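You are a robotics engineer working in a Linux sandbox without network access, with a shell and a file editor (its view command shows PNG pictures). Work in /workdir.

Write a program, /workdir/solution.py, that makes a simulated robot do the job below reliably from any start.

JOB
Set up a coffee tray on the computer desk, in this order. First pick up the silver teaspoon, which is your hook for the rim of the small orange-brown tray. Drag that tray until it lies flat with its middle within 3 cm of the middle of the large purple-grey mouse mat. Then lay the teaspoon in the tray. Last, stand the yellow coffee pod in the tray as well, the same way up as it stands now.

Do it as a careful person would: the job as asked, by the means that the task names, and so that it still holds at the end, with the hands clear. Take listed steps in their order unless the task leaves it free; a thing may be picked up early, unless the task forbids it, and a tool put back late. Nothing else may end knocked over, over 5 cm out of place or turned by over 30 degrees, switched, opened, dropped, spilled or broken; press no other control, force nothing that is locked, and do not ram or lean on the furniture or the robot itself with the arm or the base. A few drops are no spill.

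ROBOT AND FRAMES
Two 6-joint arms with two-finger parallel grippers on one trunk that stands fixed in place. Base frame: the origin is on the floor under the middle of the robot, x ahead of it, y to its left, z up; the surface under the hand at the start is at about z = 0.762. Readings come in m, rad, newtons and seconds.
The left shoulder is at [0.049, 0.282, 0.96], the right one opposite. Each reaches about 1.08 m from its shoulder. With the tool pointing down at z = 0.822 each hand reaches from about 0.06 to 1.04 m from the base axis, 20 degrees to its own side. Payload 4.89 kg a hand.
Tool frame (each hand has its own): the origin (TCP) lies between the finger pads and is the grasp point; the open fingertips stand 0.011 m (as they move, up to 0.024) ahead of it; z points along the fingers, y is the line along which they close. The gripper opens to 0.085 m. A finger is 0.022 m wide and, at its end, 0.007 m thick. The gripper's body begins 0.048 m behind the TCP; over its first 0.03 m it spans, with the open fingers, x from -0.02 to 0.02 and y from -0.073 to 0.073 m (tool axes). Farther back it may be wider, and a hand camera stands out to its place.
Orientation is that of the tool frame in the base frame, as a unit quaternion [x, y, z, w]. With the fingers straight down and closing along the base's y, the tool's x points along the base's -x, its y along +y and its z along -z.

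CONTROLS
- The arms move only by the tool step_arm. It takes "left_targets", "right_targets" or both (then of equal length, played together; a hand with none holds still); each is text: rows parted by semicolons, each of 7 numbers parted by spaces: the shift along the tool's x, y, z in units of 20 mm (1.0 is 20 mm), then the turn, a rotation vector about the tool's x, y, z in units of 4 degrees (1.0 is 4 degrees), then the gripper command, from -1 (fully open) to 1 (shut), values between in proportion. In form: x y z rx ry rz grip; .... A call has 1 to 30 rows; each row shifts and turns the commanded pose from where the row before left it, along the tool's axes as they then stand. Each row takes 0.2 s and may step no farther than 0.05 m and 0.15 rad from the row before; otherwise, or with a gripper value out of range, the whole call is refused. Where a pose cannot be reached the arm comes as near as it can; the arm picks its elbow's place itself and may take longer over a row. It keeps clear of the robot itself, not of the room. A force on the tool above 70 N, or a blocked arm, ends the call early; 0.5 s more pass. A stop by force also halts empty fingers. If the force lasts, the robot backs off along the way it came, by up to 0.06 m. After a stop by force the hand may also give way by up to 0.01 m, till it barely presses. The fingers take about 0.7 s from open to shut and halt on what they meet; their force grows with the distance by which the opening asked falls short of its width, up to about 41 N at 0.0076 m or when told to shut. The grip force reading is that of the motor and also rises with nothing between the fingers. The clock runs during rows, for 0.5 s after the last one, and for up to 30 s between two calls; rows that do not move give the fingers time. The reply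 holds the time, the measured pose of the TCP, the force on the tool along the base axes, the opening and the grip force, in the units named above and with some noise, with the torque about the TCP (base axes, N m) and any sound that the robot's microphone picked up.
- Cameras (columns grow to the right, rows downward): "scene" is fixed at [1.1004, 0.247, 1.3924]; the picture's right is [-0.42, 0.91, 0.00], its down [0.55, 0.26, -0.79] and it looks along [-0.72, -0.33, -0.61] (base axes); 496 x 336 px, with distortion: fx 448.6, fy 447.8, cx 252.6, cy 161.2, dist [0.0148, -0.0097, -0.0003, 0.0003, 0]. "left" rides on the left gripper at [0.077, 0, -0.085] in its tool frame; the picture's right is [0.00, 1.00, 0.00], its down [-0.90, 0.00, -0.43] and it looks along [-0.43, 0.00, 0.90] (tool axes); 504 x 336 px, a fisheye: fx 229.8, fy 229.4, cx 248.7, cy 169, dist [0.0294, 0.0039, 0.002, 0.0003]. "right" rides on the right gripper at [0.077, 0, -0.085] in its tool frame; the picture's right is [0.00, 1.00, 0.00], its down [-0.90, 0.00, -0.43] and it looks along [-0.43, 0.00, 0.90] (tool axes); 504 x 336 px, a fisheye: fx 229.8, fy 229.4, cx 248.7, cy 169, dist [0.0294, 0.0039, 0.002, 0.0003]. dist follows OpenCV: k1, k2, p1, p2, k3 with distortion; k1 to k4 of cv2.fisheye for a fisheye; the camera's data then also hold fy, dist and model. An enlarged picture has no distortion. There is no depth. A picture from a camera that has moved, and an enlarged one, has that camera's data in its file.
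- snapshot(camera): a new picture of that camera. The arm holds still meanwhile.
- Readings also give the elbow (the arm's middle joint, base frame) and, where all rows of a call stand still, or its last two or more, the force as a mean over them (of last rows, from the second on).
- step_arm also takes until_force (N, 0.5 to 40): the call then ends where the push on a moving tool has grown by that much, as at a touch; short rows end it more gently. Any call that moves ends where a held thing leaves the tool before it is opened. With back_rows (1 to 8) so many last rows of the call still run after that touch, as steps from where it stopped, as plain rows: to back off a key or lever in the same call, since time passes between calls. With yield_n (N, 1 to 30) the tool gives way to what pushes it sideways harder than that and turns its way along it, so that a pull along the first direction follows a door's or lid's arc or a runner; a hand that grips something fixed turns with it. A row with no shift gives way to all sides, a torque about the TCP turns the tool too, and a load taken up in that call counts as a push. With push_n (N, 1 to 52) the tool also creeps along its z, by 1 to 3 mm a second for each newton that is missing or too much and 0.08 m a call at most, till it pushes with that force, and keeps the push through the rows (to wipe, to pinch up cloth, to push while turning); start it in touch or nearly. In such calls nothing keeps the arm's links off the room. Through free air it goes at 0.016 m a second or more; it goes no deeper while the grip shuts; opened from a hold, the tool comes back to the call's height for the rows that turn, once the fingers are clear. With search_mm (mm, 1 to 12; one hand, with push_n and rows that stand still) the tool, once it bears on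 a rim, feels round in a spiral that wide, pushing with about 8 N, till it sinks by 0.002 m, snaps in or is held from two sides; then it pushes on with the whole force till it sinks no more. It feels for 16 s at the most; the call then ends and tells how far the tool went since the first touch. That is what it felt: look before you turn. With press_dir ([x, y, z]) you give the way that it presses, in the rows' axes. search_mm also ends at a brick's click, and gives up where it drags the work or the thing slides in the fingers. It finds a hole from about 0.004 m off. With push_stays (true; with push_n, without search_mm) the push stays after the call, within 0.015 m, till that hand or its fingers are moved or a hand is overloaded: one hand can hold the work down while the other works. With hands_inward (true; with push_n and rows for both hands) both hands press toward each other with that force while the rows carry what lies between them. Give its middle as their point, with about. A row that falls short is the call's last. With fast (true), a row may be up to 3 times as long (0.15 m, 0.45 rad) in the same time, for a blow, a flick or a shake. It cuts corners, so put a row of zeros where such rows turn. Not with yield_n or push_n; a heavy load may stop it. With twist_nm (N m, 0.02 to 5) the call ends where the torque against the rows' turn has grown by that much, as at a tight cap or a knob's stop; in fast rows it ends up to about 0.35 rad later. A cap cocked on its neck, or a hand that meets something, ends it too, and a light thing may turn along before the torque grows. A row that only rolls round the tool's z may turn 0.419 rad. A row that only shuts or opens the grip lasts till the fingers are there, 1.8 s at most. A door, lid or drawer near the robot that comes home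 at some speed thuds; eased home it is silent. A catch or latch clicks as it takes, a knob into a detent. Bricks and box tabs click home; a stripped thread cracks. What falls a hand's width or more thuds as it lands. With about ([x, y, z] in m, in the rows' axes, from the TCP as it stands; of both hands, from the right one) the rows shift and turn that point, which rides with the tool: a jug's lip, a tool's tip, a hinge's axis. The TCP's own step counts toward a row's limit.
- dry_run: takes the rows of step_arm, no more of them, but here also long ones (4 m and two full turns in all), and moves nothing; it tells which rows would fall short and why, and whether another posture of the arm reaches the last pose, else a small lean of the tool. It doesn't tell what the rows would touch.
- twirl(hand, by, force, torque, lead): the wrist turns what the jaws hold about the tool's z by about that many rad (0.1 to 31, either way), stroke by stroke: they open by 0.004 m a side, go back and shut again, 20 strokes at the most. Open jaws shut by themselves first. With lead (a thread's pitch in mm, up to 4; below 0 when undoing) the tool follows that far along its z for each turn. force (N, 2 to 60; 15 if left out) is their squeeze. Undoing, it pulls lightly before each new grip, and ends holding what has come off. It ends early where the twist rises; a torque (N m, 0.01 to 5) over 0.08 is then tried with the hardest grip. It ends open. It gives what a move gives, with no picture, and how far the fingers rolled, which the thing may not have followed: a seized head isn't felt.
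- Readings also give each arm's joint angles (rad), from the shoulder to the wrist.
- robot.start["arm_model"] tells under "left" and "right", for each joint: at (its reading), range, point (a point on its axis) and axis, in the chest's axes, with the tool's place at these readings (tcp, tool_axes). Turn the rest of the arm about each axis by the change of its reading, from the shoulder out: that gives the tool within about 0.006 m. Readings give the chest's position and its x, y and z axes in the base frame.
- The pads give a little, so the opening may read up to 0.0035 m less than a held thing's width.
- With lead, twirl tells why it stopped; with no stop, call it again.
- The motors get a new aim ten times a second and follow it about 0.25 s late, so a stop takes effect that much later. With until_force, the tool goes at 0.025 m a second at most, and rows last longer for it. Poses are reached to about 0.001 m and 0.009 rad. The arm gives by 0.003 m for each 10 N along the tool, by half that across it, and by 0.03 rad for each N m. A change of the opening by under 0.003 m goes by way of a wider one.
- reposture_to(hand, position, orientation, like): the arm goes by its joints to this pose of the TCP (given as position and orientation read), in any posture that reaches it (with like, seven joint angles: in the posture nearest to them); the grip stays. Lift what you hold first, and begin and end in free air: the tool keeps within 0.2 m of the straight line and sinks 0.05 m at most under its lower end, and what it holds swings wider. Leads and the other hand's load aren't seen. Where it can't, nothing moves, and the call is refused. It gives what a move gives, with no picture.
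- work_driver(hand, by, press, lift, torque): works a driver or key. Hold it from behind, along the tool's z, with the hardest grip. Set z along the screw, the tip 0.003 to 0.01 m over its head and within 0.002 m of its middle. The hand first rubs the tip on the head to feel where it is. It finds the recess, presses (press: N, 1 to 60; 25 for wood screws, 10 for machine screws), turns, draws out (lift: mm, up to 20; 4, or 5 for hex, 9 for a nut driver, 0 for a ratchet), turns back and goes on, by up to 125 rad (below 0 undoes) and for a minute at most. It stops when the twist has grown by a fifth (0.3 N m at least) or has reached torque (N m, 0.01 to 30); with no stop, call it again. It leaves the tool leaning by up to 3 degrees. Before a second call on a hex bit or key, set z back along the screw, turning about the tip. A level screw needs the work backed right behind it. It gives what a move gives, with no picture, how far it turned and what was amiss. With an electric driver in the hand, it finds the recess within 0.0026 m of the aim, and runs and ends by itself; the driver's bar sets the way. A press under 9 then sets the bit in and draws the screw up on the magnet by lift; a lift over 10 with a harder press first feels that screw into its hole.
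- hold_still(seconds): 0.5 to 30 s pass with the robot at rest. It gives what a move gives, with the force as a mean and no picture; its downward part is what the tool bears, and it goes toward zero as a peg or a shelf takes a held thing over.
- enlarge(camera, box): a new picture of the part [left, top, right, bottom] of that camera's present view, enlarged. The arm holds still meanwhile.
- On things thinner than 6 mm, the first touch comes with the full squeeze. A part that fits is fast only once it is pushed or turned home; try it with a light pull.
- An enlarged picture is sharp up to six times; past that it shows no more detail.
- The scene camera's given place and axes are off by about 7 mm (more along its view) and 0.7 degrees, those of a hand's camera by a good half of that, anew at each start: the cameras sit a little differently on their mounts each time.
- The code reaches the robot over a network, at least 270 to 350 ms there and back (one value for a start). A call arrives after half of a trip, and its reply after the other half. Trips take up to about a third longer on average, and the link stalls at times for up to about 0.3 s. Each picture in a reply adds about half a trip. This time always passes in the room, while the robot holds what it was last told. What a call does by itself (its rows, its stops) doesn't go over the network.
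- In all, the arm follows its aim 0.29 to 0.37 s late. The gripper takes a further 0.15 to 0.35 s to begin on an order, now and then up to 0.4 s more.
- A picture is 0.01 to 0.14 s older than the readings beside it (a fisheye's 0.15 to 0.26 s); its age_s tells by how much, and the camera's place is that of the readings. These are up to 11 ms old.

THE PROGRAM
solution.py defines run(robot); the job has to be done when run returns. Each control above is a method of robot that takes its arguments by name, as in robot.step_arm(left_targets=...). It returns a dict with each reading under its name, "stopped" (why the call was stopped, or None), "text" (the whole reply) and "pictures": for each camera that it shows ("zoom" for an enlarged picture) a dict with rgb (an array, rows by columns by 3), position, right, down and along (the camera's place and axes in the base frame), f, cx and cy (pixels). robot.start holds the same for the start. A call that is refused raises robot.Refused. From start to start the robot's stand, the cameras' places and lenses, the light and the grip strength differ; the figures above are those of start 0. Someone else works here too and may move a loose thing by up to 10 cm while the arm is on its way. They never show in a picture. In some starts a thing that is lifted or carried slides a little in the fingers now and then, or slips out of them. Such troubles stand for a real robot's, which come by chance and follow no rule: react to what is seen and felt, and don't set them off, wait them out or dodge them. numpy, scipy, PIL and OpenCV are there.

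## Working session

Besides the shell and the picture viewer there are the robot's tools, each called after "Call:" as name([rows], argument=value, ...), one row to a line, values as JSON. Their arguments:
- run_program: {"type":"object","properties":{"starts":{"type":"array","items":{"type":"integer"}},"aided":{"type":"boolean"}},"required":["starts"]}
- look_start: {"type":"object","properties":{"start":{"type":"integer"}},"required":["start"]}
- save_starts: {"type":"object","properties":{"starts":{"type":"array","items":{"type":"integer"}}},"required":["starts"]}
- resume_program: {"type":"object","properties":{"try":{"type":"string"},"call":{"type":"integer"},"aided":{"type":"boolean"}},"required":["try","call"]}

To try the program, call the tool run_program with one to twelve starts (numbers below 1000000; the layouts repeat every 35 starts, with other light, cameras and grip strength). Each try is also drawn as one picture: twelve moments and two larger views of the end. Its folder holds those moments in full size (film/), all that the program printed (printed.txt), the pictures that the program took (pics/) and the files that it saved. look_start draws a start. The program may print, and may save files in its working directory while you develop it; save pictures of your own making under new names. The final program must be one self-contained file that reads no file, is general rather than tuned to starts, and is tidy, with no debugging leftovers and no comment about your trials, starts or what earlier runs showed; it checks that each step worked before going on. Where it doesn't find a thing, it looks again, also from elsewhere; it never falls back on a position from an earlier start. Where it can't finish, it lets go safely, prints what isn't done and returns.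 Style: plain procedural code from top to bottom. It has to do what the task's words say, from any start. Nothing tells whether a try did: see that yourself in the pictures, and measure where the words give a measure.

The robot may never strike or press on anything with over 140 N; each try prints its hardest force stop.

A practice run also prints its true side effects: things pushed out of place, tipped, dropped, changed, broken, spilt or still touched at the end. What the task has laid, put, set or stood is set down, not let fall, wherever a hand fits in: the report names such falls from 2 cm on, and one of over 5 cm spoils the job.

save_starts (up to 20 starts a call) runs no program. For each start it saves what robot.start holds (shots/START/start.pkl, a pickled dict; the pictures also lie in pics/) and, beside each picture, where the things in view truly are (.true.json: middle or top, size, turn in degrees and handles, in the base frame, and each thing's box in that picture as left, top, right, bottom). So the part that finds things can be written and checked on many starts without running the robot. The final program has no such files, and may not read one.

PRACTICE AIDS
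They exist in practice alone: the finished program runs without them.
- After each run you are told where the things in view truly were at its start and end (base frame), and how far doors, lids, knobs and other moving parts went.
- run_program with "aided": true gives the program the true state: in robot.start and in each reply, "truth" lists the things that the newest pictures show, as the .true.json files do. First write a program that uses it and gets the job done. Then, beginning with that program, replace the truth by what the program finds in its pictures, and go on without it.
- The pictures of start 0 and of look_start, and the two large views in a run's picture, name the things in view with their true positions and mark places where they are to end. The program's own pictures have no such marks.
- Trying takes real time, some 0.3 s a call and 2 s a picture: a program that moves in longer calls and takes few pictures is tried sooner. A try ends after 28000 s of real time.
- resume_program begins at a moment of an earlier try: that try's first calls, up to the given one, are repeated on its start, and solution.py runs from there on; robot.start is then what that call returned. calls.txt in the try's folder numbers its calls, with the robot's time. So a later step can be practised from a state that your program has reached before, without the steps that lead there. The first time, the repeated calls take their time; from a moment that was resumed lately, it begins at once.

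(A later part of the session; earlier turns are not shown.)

View /workdir/dev/s.png

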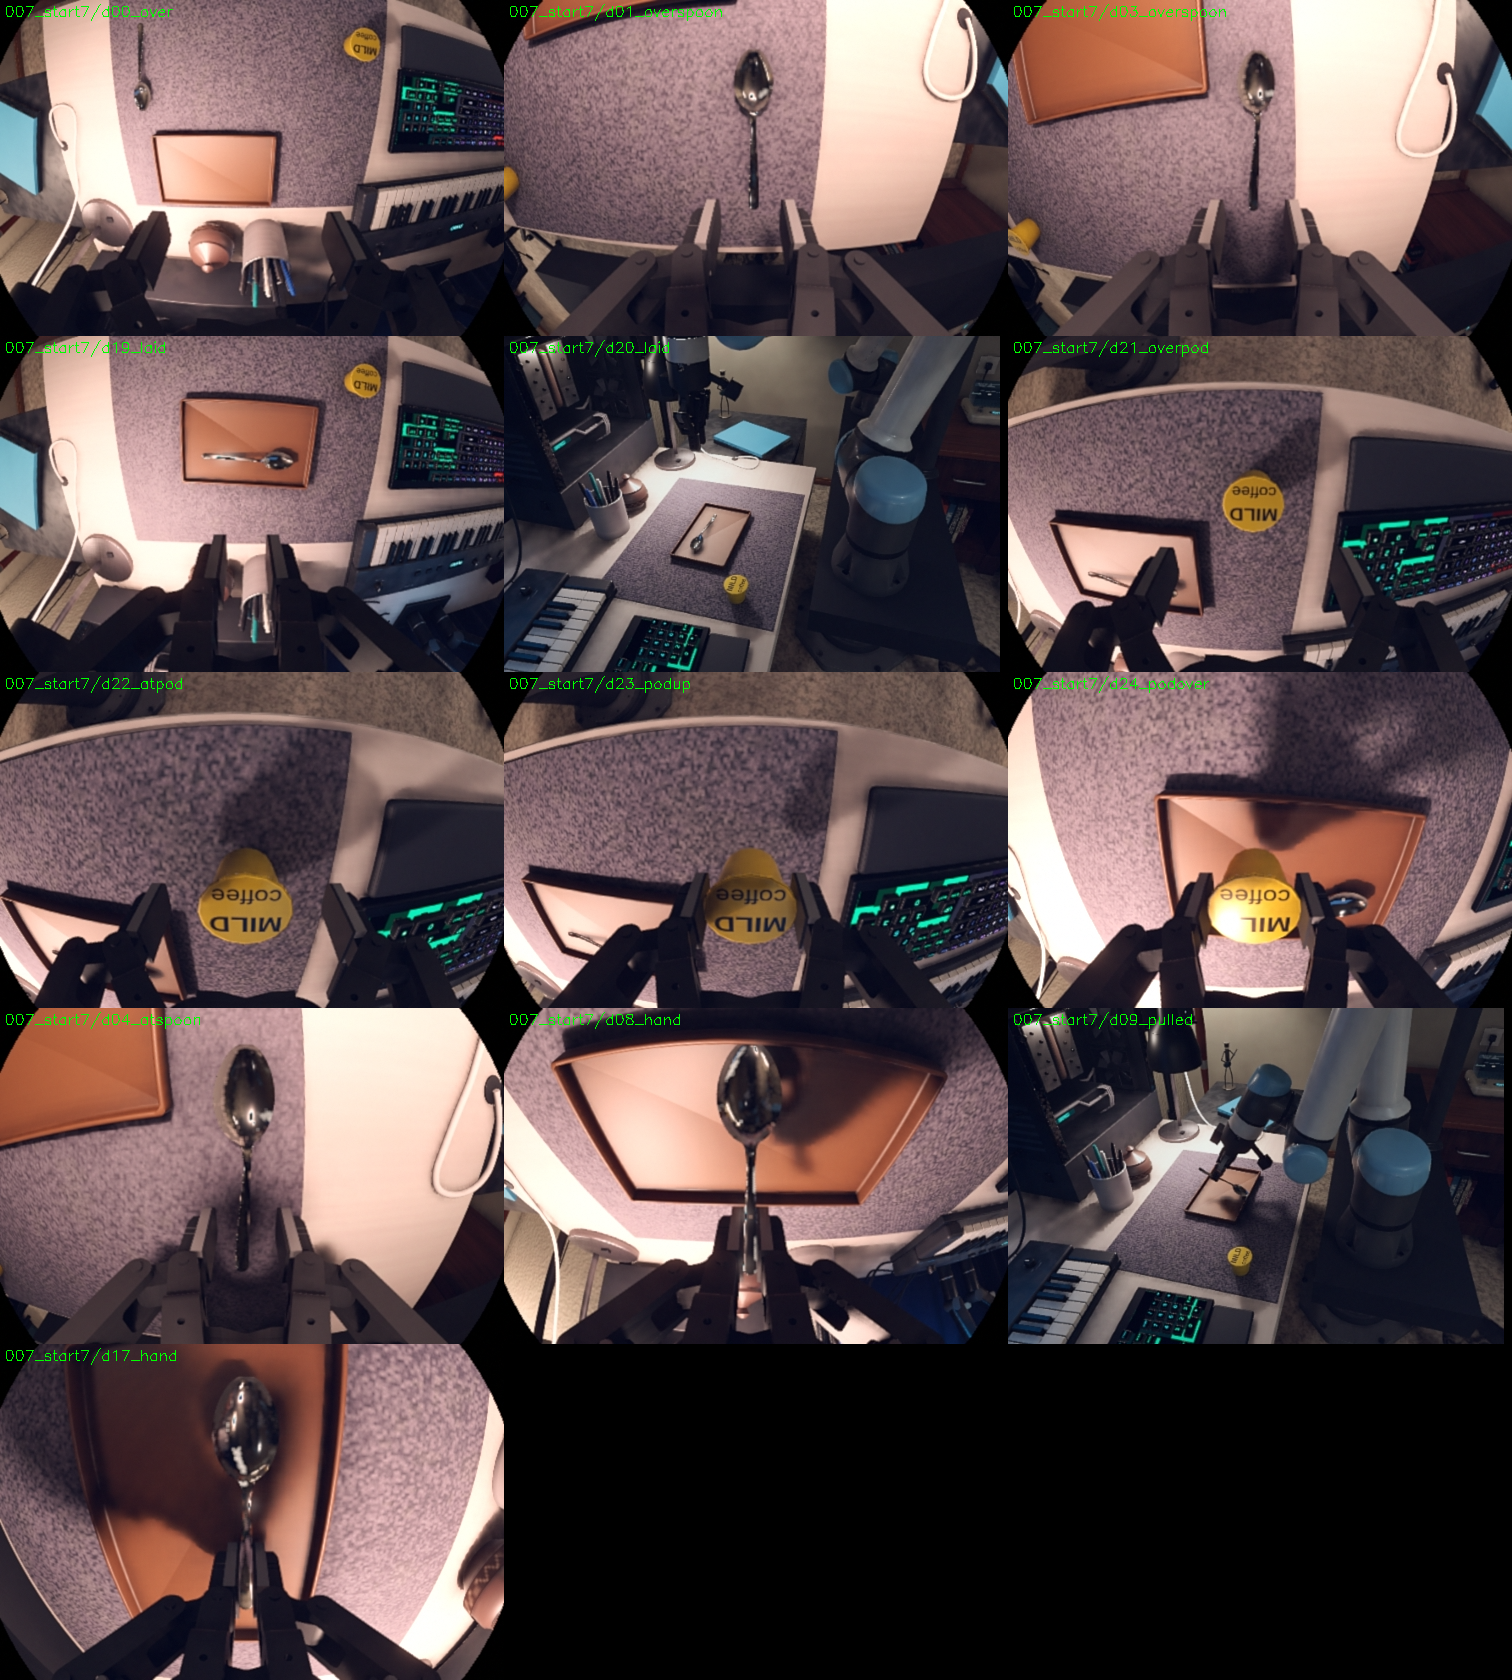

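```bash
cd /workdir; ls; ls dev runs; cat dev/aided.py
```

```text
dev
pics
runs
shots
solution.py
start0
dev:
aided.py
data.py
dsheet.py
lib0.py
m_left_0.png
m_left_20.png
m_right_0.png
m_right_20.png
m_scene_0.png
m_scene_20.png
mont.py
prof.py
s.png
sheet.py
stats.py
tab.py

runs:
003_start1
004_start1
005_start1
006_start1
007_start0
007_start2
007_start3
007_start4
007_start5
007_start7
008_start0
009_start0
import numpy as np, cv2, pickle
from scipy.spatial.transform import Rotation as Rot
S={'n':0,'grip':-1}
PI=np.pi
import builtins
LOG=open('log.txt','w')
def print(*a): builtins.print(*a,file=LOG,flush=True)
MAT=0.765
def note(r):
    S['now']=r
    return r
def wrap(a): return (a+PI)%(2*PI)-PI
def unit(a): return np.array([np.cos(a),np.sin(a),0.])
def pose(hand='left'):
    r=S['now']
    return np.array(r[hand+'_position']), Rot.from_quat(r[hand+'_orientation']).as_matrix()
def attitude(head, tilt=0.0):
    x=unit(head); z=np.array([0,0,-1.])
    return np.column_stack([x,np.cross(z,x),z])@Rot.from_rotvec([0,-tilt,0]).as_matrix()
def stance():
    p,R=pose(); q=S['now']['left_joint angles']
    h=np.arctan2(R[0,1],-R[1,1]); guess=PI+q[6]-q[0]
    return p, guess+wrap(h-guess), np.arctan2(-R[2,0],-R[2,2])
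def wrist_heading(p,h):
    d=np.asarray(p[:2])-[0.06,0.42]
    mid=PI+np.arctan2(d[1],d[0])+np.arcsin(min(1,0.133/np.linalg.norm(d)))
    return mid+np.clip(wrap(h-mid),-3.02,3.02)
def rows_for(way,step,turn):
    p,h,t=stance(); R=pose()[1]; rows=[]
    for p1,h1,t1 in way:
        p1=np.array(p1,float); h1=wrist_heading(p1,h1)
        n=max(1,int(np.ceil(max(np.linalg.norm(p1-p)/step,np.hypot(h1-h,t1-t)/turn))))
        for i in range(1,n+1):
            R1=attitude(h+(h1-h)*i/n,t+(t1-t)*i/n)
            rows.append([*(R.T@(p1-p)/n/0.02),*(np.degrees(Rot.from_matrix(R.T@R1).as_rotvec())/4),S['grip']])
            R=R1
        p,h,t=p1,h1,t1
    return rows
def txt(rows): return '; '.join(' '.join('%.4f'%v for v in r) for r in rows)
def go(*way,step=0.03,turn=0.13,**kw):
    rows=rows_for(way,step,turn)
    for i in range(0,len(rows),30):
        r=note(S['robot'].step_arm(left_targets=txt(rows[i:i+30]),**kw))
        if r['stopped']: break
    p,h,t=stance()
    extra=[l for l in r['text'].split('\n') if not l.startswith(('left_','right','chest','clock','left joints'))]
    print('go',np.round(p,4),'h %.0f t %.0f'%(np.degrees(h),np.degrees(t)),'err',np.round((p-way[-1][0])*1000,1),'F',r['left_force'],'w',r['left_gripper_width'],r['left_gripper_force'],'t',r['clock'],str(extra)[:200] if extra else '')
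    return r
def reachable(*way):
    return 'every row' in S['robot'].dry_run(left_targets=txt(rows_for(way,0.1,0.5)))['text']
def grip(w):
    S['grip']=float(np.clip(1-2*w/0.085,-1,1))
    r=note(S['robot'].step_arm(left_targets=txt([[0]*6+[S['grip']]])))
    print('grip',w,'F',r['left_force'],'w',r['left_gripper_width'],r['left_gripper_force'],r['stopped'],'t',r['clock'])
    return r['left_gripper_width']
def look(tag,cam='left'):
    r=S['robot'].snapshot(camera=cam)
    T={t['name']:t for t in r['truth'] if t['name'] in ('teaspoon','pod tray','mouse mat','coffee pod')}
    old=S.setdefault('T',{})
    for k,t in T.items():
        if k not in old or np.linalg.norm(np.subtract(t['centre'],old[k]['centre']))>0.002 or abs(t['yaw']-old[k]['yaw'])>1 or t['tilt']!=old[k]['tilt']:
            print('   TRUE',tag,k,t['centre'],t['yaw'],t['tilt'],t['foot_top_z'])
    old.update(T)
    now={k:v for k,v in S['now'].items() if k not in('pictures','truth','text','arm_model')}
    pickle.dump({'cam':r['pictures'][cam],'truth':dict(old),'seen':list(T),'now':now,'tag':tag,'name':cam},open('d%02d_%s.pkl'%(S['n'],tag),'wb')); S['n']+=1
    return old
def xyyaw(t): return np.array([*t['centre'][:2],0.]),np.radians(t['yaw'])
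def up(z): return np.array([0,0,z])
def park():
    p,R=pose('right'); base=np.array([0.06,-0.42,0])
    d=p-base; r=np.hypot(*d[:2]); a=np.arctan2(d[1],d[0])
    rows=[]
    for q in [base+0.33*unit(a)+up(p[2]),base+0.30*unit(-0.3)+up(1.12)]:
        n=int(np.ceil(np.linalg.norm(q-p)/0.04))
        rows+=[[*(R.T@(q-p)/n/0.02),0,0,0,-1]]*n; p=q
    r=note(S['robot'].step_arm(right_targets=txt(rows)))
    print('park',r['right_position'],p,r['stopped'])
def overview(tag):
    c,a=xyyaw(S['T']['mouse mat'])
    h=a-PI/2
    p,h0,t0=stance()
    go(([p[0],p[1],max(p[2],0.88)],h0,t0),(c+up(1.03)+unit(h)*-0.02,h,0))
    return look(tag)
def in_hand():
    T=look('hand') if S.get('last') is not S['now'] else S['T']; S['last']=S['now']; t=T['teaspoon']; p,R=pose()
    c=np.array(t['centre']); a=np.radians(t['yaw']); ti=np.radians(t['tilt'])*(1 if t['handles'][0][2]>=c[2] else -1)
    if t['tilt']<14: ti=np.arcsin((t['handles'][0][2]-c[2])/0.019)
    d=unit(a)*np.cos(ti)-up(np.sin(ti))
    tip=R.T@(c+0.07*d-p); dl=R.T@d
    print('   in hand: centre',np.round(R.T@(c-p)*1000,1),'tip',np.round(tip*1000,1),'pitch %.1f yaw %.1f'%(np.degrees(np.arctan2(dl[2],dl[0])),np.degrees(np.arctan2(dl[1],dl[0]))),'w',S['now']['left_gripper_width'])
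    return tip,np.arctan2(dl[2],dl[0]),R.T@(c-p)
def held(): return 0.003<S['now']['left_gripper_width']<0.02
def take_spoon():
    for k in range(4):
        c,a=xyyaw(S['T']['teaspoon']); g=c-0.022*unit(a)
        S['grip']=1-2*0.034/0.085
        go((g+up(0.86),a,0))
        c2,a2=xyyaw(look('overspoon')['teaspoon'])
        if np.linalg.norm(c2-c)>0.005 or abs(wrap(a2-a))>0.1: continue
        floor=S['T']['teaspoon']['foot_top_z'][0]
        go((g+up(floor+0.033),a,0))
        c2,a2=xyyaw(look('atspoon')['teaspoon'])
        if np.linalg.norm(c2-c)>0.005 or abs(wrap(a2-a))>0.1:
            go((g+up(0.86),a,0)); continue
        go((g+up(floor+0.018),a,0),step=0.0015,until_force=3)
        p,h,t=stance()
        go((p+up(0.002),h,0))
        grip(0)
        go((p+up(0.035),h,0))
        in_hand()
        if held(): return True
        look('lost','scene')
def drag():
    for k in range(6):
        T=S['T']; c,a=xyyaw(T['pod tray']); m=xyyaw(T['mouse mat'])[0]
        e=m-c
        if np.linalg.norm(e)<0.01: return True
        i=max(range(4),key=lambda i:e@unit(a+i*PI/2)); n=a+i*PI/2; half=0.1 if i%2==0 else 0.065; dist=e@unit(n)
        tip,pitch,_=in_hand()
        if not held(): return False
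        plan=None
        for off in (0,15,-15,30,-30,45,-45,60,-60):
            for tilt in (36,28):
                h=n+np.radians(off); t=np.radians(tilt)-pitch; R=attitude(h,t)
                o=np.radians(off); A,B=0.020,0.0135
                sup=np.array([A*A*np.cos(o),-B*B*np.sin(o)])/np.hypot(A*np.cos(o),B*np.sin(o))
                lead=(sup[0]-A)*unit(h)+sup[1]*unit(h+PI/2)
                p0=c+unit(n)*(half-0.025)-lead+up(MAT+0.008)-R@tip
                p1=c+unit(n)*(half-0.004+dist)-lead+up(MAT+0.008)-R@tip
                if reachable((p0+up(0.03),h,t),(p0,h,t),(p1,h,t),(p1+up(0.03),h,t)): plan=1; break
            if plan: break
        print('pull',i,'dist %.3f'%dist,'off',off,'tilt',tilt)
        p,h0,t0=stance()
        go((p0+up(0.03),h,t))
        tip2,_,_=in_hand()
        if not held(): return False
        c2,a2=xyyaw(S['T']['pod tray'])
        if np.linalg.norm(c2-c)>0.005 or np.linalg.norm(tip2-tip)>0.005: continue
        go((p0,h,t),step=0.006)
        look('hooked')
        go((p1,h,t),step=0.006)
        in_hand(); look('pulled','scene')
        go((p1-unit(n)*0.008,h,t),(p1-unit(n)*0.008+up(0.03),h,t),step=0.01)
        in_hand()
        if not held(): return False
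def lay():
    c,a=xyyaw(S['T']['pod tray'])
    _,h0,_=stance()
    h=min((a,a+PI),key=lambda x:abs(wrap(x-h0)))
    side=unit(h+PI/2); side*=np.sign(side@(c-[0.06,0.42,0]))
    tip,pitch,cen=in_hand()
    R=attitude(h,-pitch); p=c+0.022*side+up(MAT+0.004+0.007)-R@cen
    go((p+up(0.03),h,-pitch))
    tip,pitch,cen=in_hand()
    if not held(): return False
    R=attitude(h,-pitch); p=c+0.022*side+up(MAT+0.004+0.007)-R@cen
    go((p+up(0.008),h,-pitch))
    go((p-up(0.004),h,-pitch),step=0.0015,until_force=3)
    in_hand()
    grip(0.022)
    look('released')
    p,h,t=stance()
    go((p+up(0.05),h,t))
    S['spot']=-0.025*side-0.03*unit(h)
    return True
def pod():
    for k in range(4):
        c,_=xyyaw(S['T']['coffee pod']); ct,at=xyyaw(S['T']['pod tray'])
        S['grip']=-1
        for off in (0,30,-30,60,-60,90,-90):
            h=xyyaw(S['T']['mouse mat'])[1]-PI/2+np.radians(off)
            if reachable((c+up(0.88),h,0),(c+up(0.80),h,0),(ct+S['spot']+up(0.82),h,0)): break
        go((c+up(0.88),h,0))
        c2,_=xyyaw(look('overpod')['coffee pod'])
        if np.linalg.norm(c2-c)>0.005: continue
        go((c+up(0.803),h,0),step=0.015)
        c2,_=xyyaw(look('atpod')['coffee pod'])
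        if np.linalg.norm(c2-c)>0.005:
            go((c+up(0.88),h,0)); continue
        w=grip(0.040)
        go((c+up(0.835),h,0),step=0.015)
        look('podup')
        ct,at=xyyaw(S['T']['pod tray'])
        g=ct+S['spot']
        go((g+up(0.835),h,0),step=0.02)
        look('podover')
        if S['now']['left_gripper_width']<w-0.003:
            grip(0.085); go((g+up(0.9),h,0)); overview('lostpod'); continue
        go((g+up(0.814),h,0),step=0.01)
        go((g+up(0.80),h,0),step=0.0015,until_force=3)
        look('poddown')
        grip(0.07)
        go((g+up(0.88),h,0))
        return
def run(robot):
    S['robot']=robot; note(robot.start)
    S['T']={t['name']:t for t in robot.start['truth'] if t['name'] in ('teaspoon','pod tray','mouse mat','coffee pod')}
    park()
    overview('over')
    for k in range(4):
        if take_spoon() and drag() and lay(): break
        overview('relook')
    overview('laid'); look('laid','scene')
    pod()
    overview('end'); look('end','scene')
```

```bash
cd /workdir; cat dev/lib0.py dev/data.py dev/sheet.py dev/dsheet.py; ls runs/007_start0; nproc; free -g
```

```text
import numpy as np, cv2, pickle, time
from scipy.spatial.transform import Rotation as Rot
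S={}
def note(r):
    if 'left_position' in r: S['now']=r
    return r
def pose(hand='left'):
    r=S['now']
    return np.array(r[hand+'_position']), Rot.from_quat(r[hand+'_orientation']).as_matrix()
def attitude(head, tilt=0.0):
    """head: direction (rad) in which tool x (camera side) points; tilt: tool x dips by this."""
    x=np.array([np.cos(head),np.sin(head),0.]); z=np.array([0,0,-1.])
    R=np.column_stack([x,np.cross(z,x),z])
    return R@Rot.from_rotvec([0,-tilt,0]).as_matrix()
def rows_between(p0,R0,p1,R1,grip,step=0.035,turn=0.13):
    rv=Rot.from_matrix(R0.T@R1).as_rotvec()
    n=max(1,int(np.ceil(max(np.linalg.norm(p1-p0)/step,np.linalg.norm(rv)/turn))))
    rows=[];R=R0
    for i in range(n):
        d=R.T@((p1-p0)/n)
        rows.append(list(d/0.02)+list(np.degrees(rv/n)/4)+[grip])
        R=R@Rot.from_rotvec(rv/n).as_matrix()
    return rows
def txt(rows): return '; '.join(' '.join('%.4f'%v for v in r) for r in rows)
def go(way,hand='left',grip=None,step=0.035,turn=0.13,**kw):
    if grip is not None: S[hand]=grip
    p,R=pose(hand); rows=[]
    for p1,R1 in way:
        p1=np.array(p1,float)
        rows+=rows_between(p,R,p1,R1,S.get(hand,-1),step,turn); p,R=p1,R1
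    for i in range(0,len(rows),30):
        r=note(S['robot'].step_arm(**{hand+'_targets':txt(rows[i:i+30])},**kw))
        if r['stopped']: break
    q,Q=pose(hand)
    print('go',hand,np.round(p,4),'err mm',np.round((q-p)*1000,1),'deg %.2f'%np.degrees(Rot.from_matrix(R.T@Q).magnitude()),'F',r[hand+'_force'],'w',r[hand+'_gripper_width'],r[hand+'_gripper_force'],'q',r[hand+'_joint angles'],'stop',r['stopped'],list(r['pictures']),'t',r['clock'])
    return r
def grip(g,hand='left',n=1):
    S[hand]=g
    r=note(S['robot'].step_arm(**{hand+'_targets':txt([[0]*6+[g]]*n)}))
    print('grip',g,'F',r[hand+'_force'],'w',r[hand+'_gripper_width'],r[hand+'_gripper_force'],r['stopped'],'t',r['clock'])
    return r
def truth(r,name):
    for t in r.get('truth',[]) if not isinstance(r.get('truth'),dict) else r['truth']['things']:
        if t['name']==name: return t
def project(cam,P):
    P=np.asarray(P,float)-cam['position']
    x,y,z=P@cam['right'],P@cam['down'],P@cam['along']
    k=cam.get('dist'); m=cam.get('model')
    if m=='fisheye':
        r=np.hypot(x,y)+1e-12; t=np.arctan2(r,z); t2=t*t
        s=t*(1+t2*(k[0]+t2*(k[1]+t2*(k[2]+t2*k[3]))))/r
        u,v=x*s,y*s
    else:
        z=np.maximum(z,1e-6);u,v=x/z,y/z
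        if k is not None:
            r2=np.minimum(u*u+v*v,1.5); s=1+r2*(k[0]+r2*(k[1]+r2*k[4]))
            u,v=u*s+2*k[2]*u*v+k[3]*(r2+2*u*u), v*s+k[2]*(r2+2*v*v)+2*k[3]*u*v
    return np.stack([cam['cx']+cam['f']*u,cam['cy']+cam.get('fy',cam['f'])*v],-1)
def zoom_at(camname,P,half):
    cam=note(S['robot'].snapshot(camera=camname))['pictures'][camname]
    u,v=project(cam,P)
    r=S['robot'].enlarge(camera=camname,box=[int(max(0,u-half*1.5)),int(max(0,v-half)),int(min(cam['rgb'].shape[1],u+half*1.5)),int(min(336,v+half))])
    print('zoom',{k:(v if k!='rgb' else v.shape) for k,v in r['pictures']['zoom'].items()}, list(r))
    return r
import pickle, json, glob, numpy as np
NAMES=('teaspoon','pod tray','mouse mat','coffee pod')
def shots():
    for i in sorted(int(d.split('/')[1]) for d in glob.glob('shots/*')):
        s=pickle.load(open(f'shots/{i}/start.pkl','rb')); T={}
        for c in ['scene','left','right']:
            for t in json.load(open(f'shots/{i}/pics/000_{c}.true.json'))['things']:
                if t['name'] in NAMES: T[t['name']]=t
        yield i,s,T
def looks(pat='runs/00[67]*/d*.pkl'):
    for f in sorted(glob.glob(pat)):
        d=pickle.load(open(f,'rb')); d['file']=f; yield d
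import sys, cv2, numpy as np
out,cols=sys.argv[1],int(sys.argv[2]); fs=sys.argv[3:]
ims=[cv2.imread(f) for f in fs]
H=max(i.shape[0] for i in ims);W=max(i.shape[1] for i in ims)
rows=-(-len(ims)//cols); S=np.zeros((rows*H,cols*W,3),np.uint8)
for k,(i,f) in enumerate(zip(ims,fs)):
    y,x=k//cols*H,k%cols*W; S[y:y+i.shape[0],x:x+i.shape[1]]=i
    cv2.putText(S,f.split('/')[-1][:-4],(x+4,y+16),0,0.5,(0,255,0),1)
cv2.imwrite(out,S)
import sys, cv2, numpy as np, pickle
cols=int(sys.argv[1]); fs=sys.argv[2:]
ims=[pickle.load(open(f,'rb'))['cam']['rgb'][:,:,::-1] for f in fs]
H=max(i.shape[0] for i in ims);W=max(i.shape[1] for i in ims)
rows=-(-len(ims)//cols); S=np.zeros((rows*H,cols*W,3),np.uint8)
for k,(i,f) in enumerate(zip(ims,fs)):
    y,x=k//cols*H,k%cols*W; S[y:y+i.shape[0],x:x+i.shape[1]]=i
    cv2.putText(S,f[5:-4],(x+4,y+16),0,0.5,(0,255,0),1)
cv2.imwrite('dev/s.png',S)
calls.txt
d00_over.pkl
d01_overspoon.pkl
d02_atspoon.pkl
d03_hand.pkl
d04_lost.pkl
d05_overspoon.pkl
d06_overspoon.pkl
d07_atspoon.pkl
d08_hand.pkl
d09_hand.pkl
d10_hooked.pkl
d11_hand.pkl
d12_pulled.pkl
d13_hand.pkl
d14_hand.pkl
d15_hooked.pkl
d16_hand.pkl
d17_pulled.pkl
d18_hand.pkl
d19_hand.pkl
d20_hand.pkl
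d21_released.pkl
d22_laid.pkl
d23_laid.pkl
d24_overpod.pkl
d25_atpod.pkl
d26_podup.pkl
d27_podover.pkl
d28_poddown.pkl
d29_end.pkl
d30_end.pkl
film
film.png
log.txt
pics
printed.txt
solution.py
2
               total        used        free      shared  buff/cache   available
Mem:               3           0           3           0           0           3
Swap:              0           0           0
```

```bash
cd /workdir; python dev/dsheet.py 3 runs/007_start0/d{00,01,02,03,09,10,11,14,15,16,19,21}*.pkl; cp dev/s.png dev/s1.png; python dev/dsheet.py 3 runs/007_start0/d{12,22,23,24,25,26,27,28,29,30}*.pkl runs/007_start4/d00*.pkl runs/007_start7/d00*.pkl
```

```text
(no output)
```

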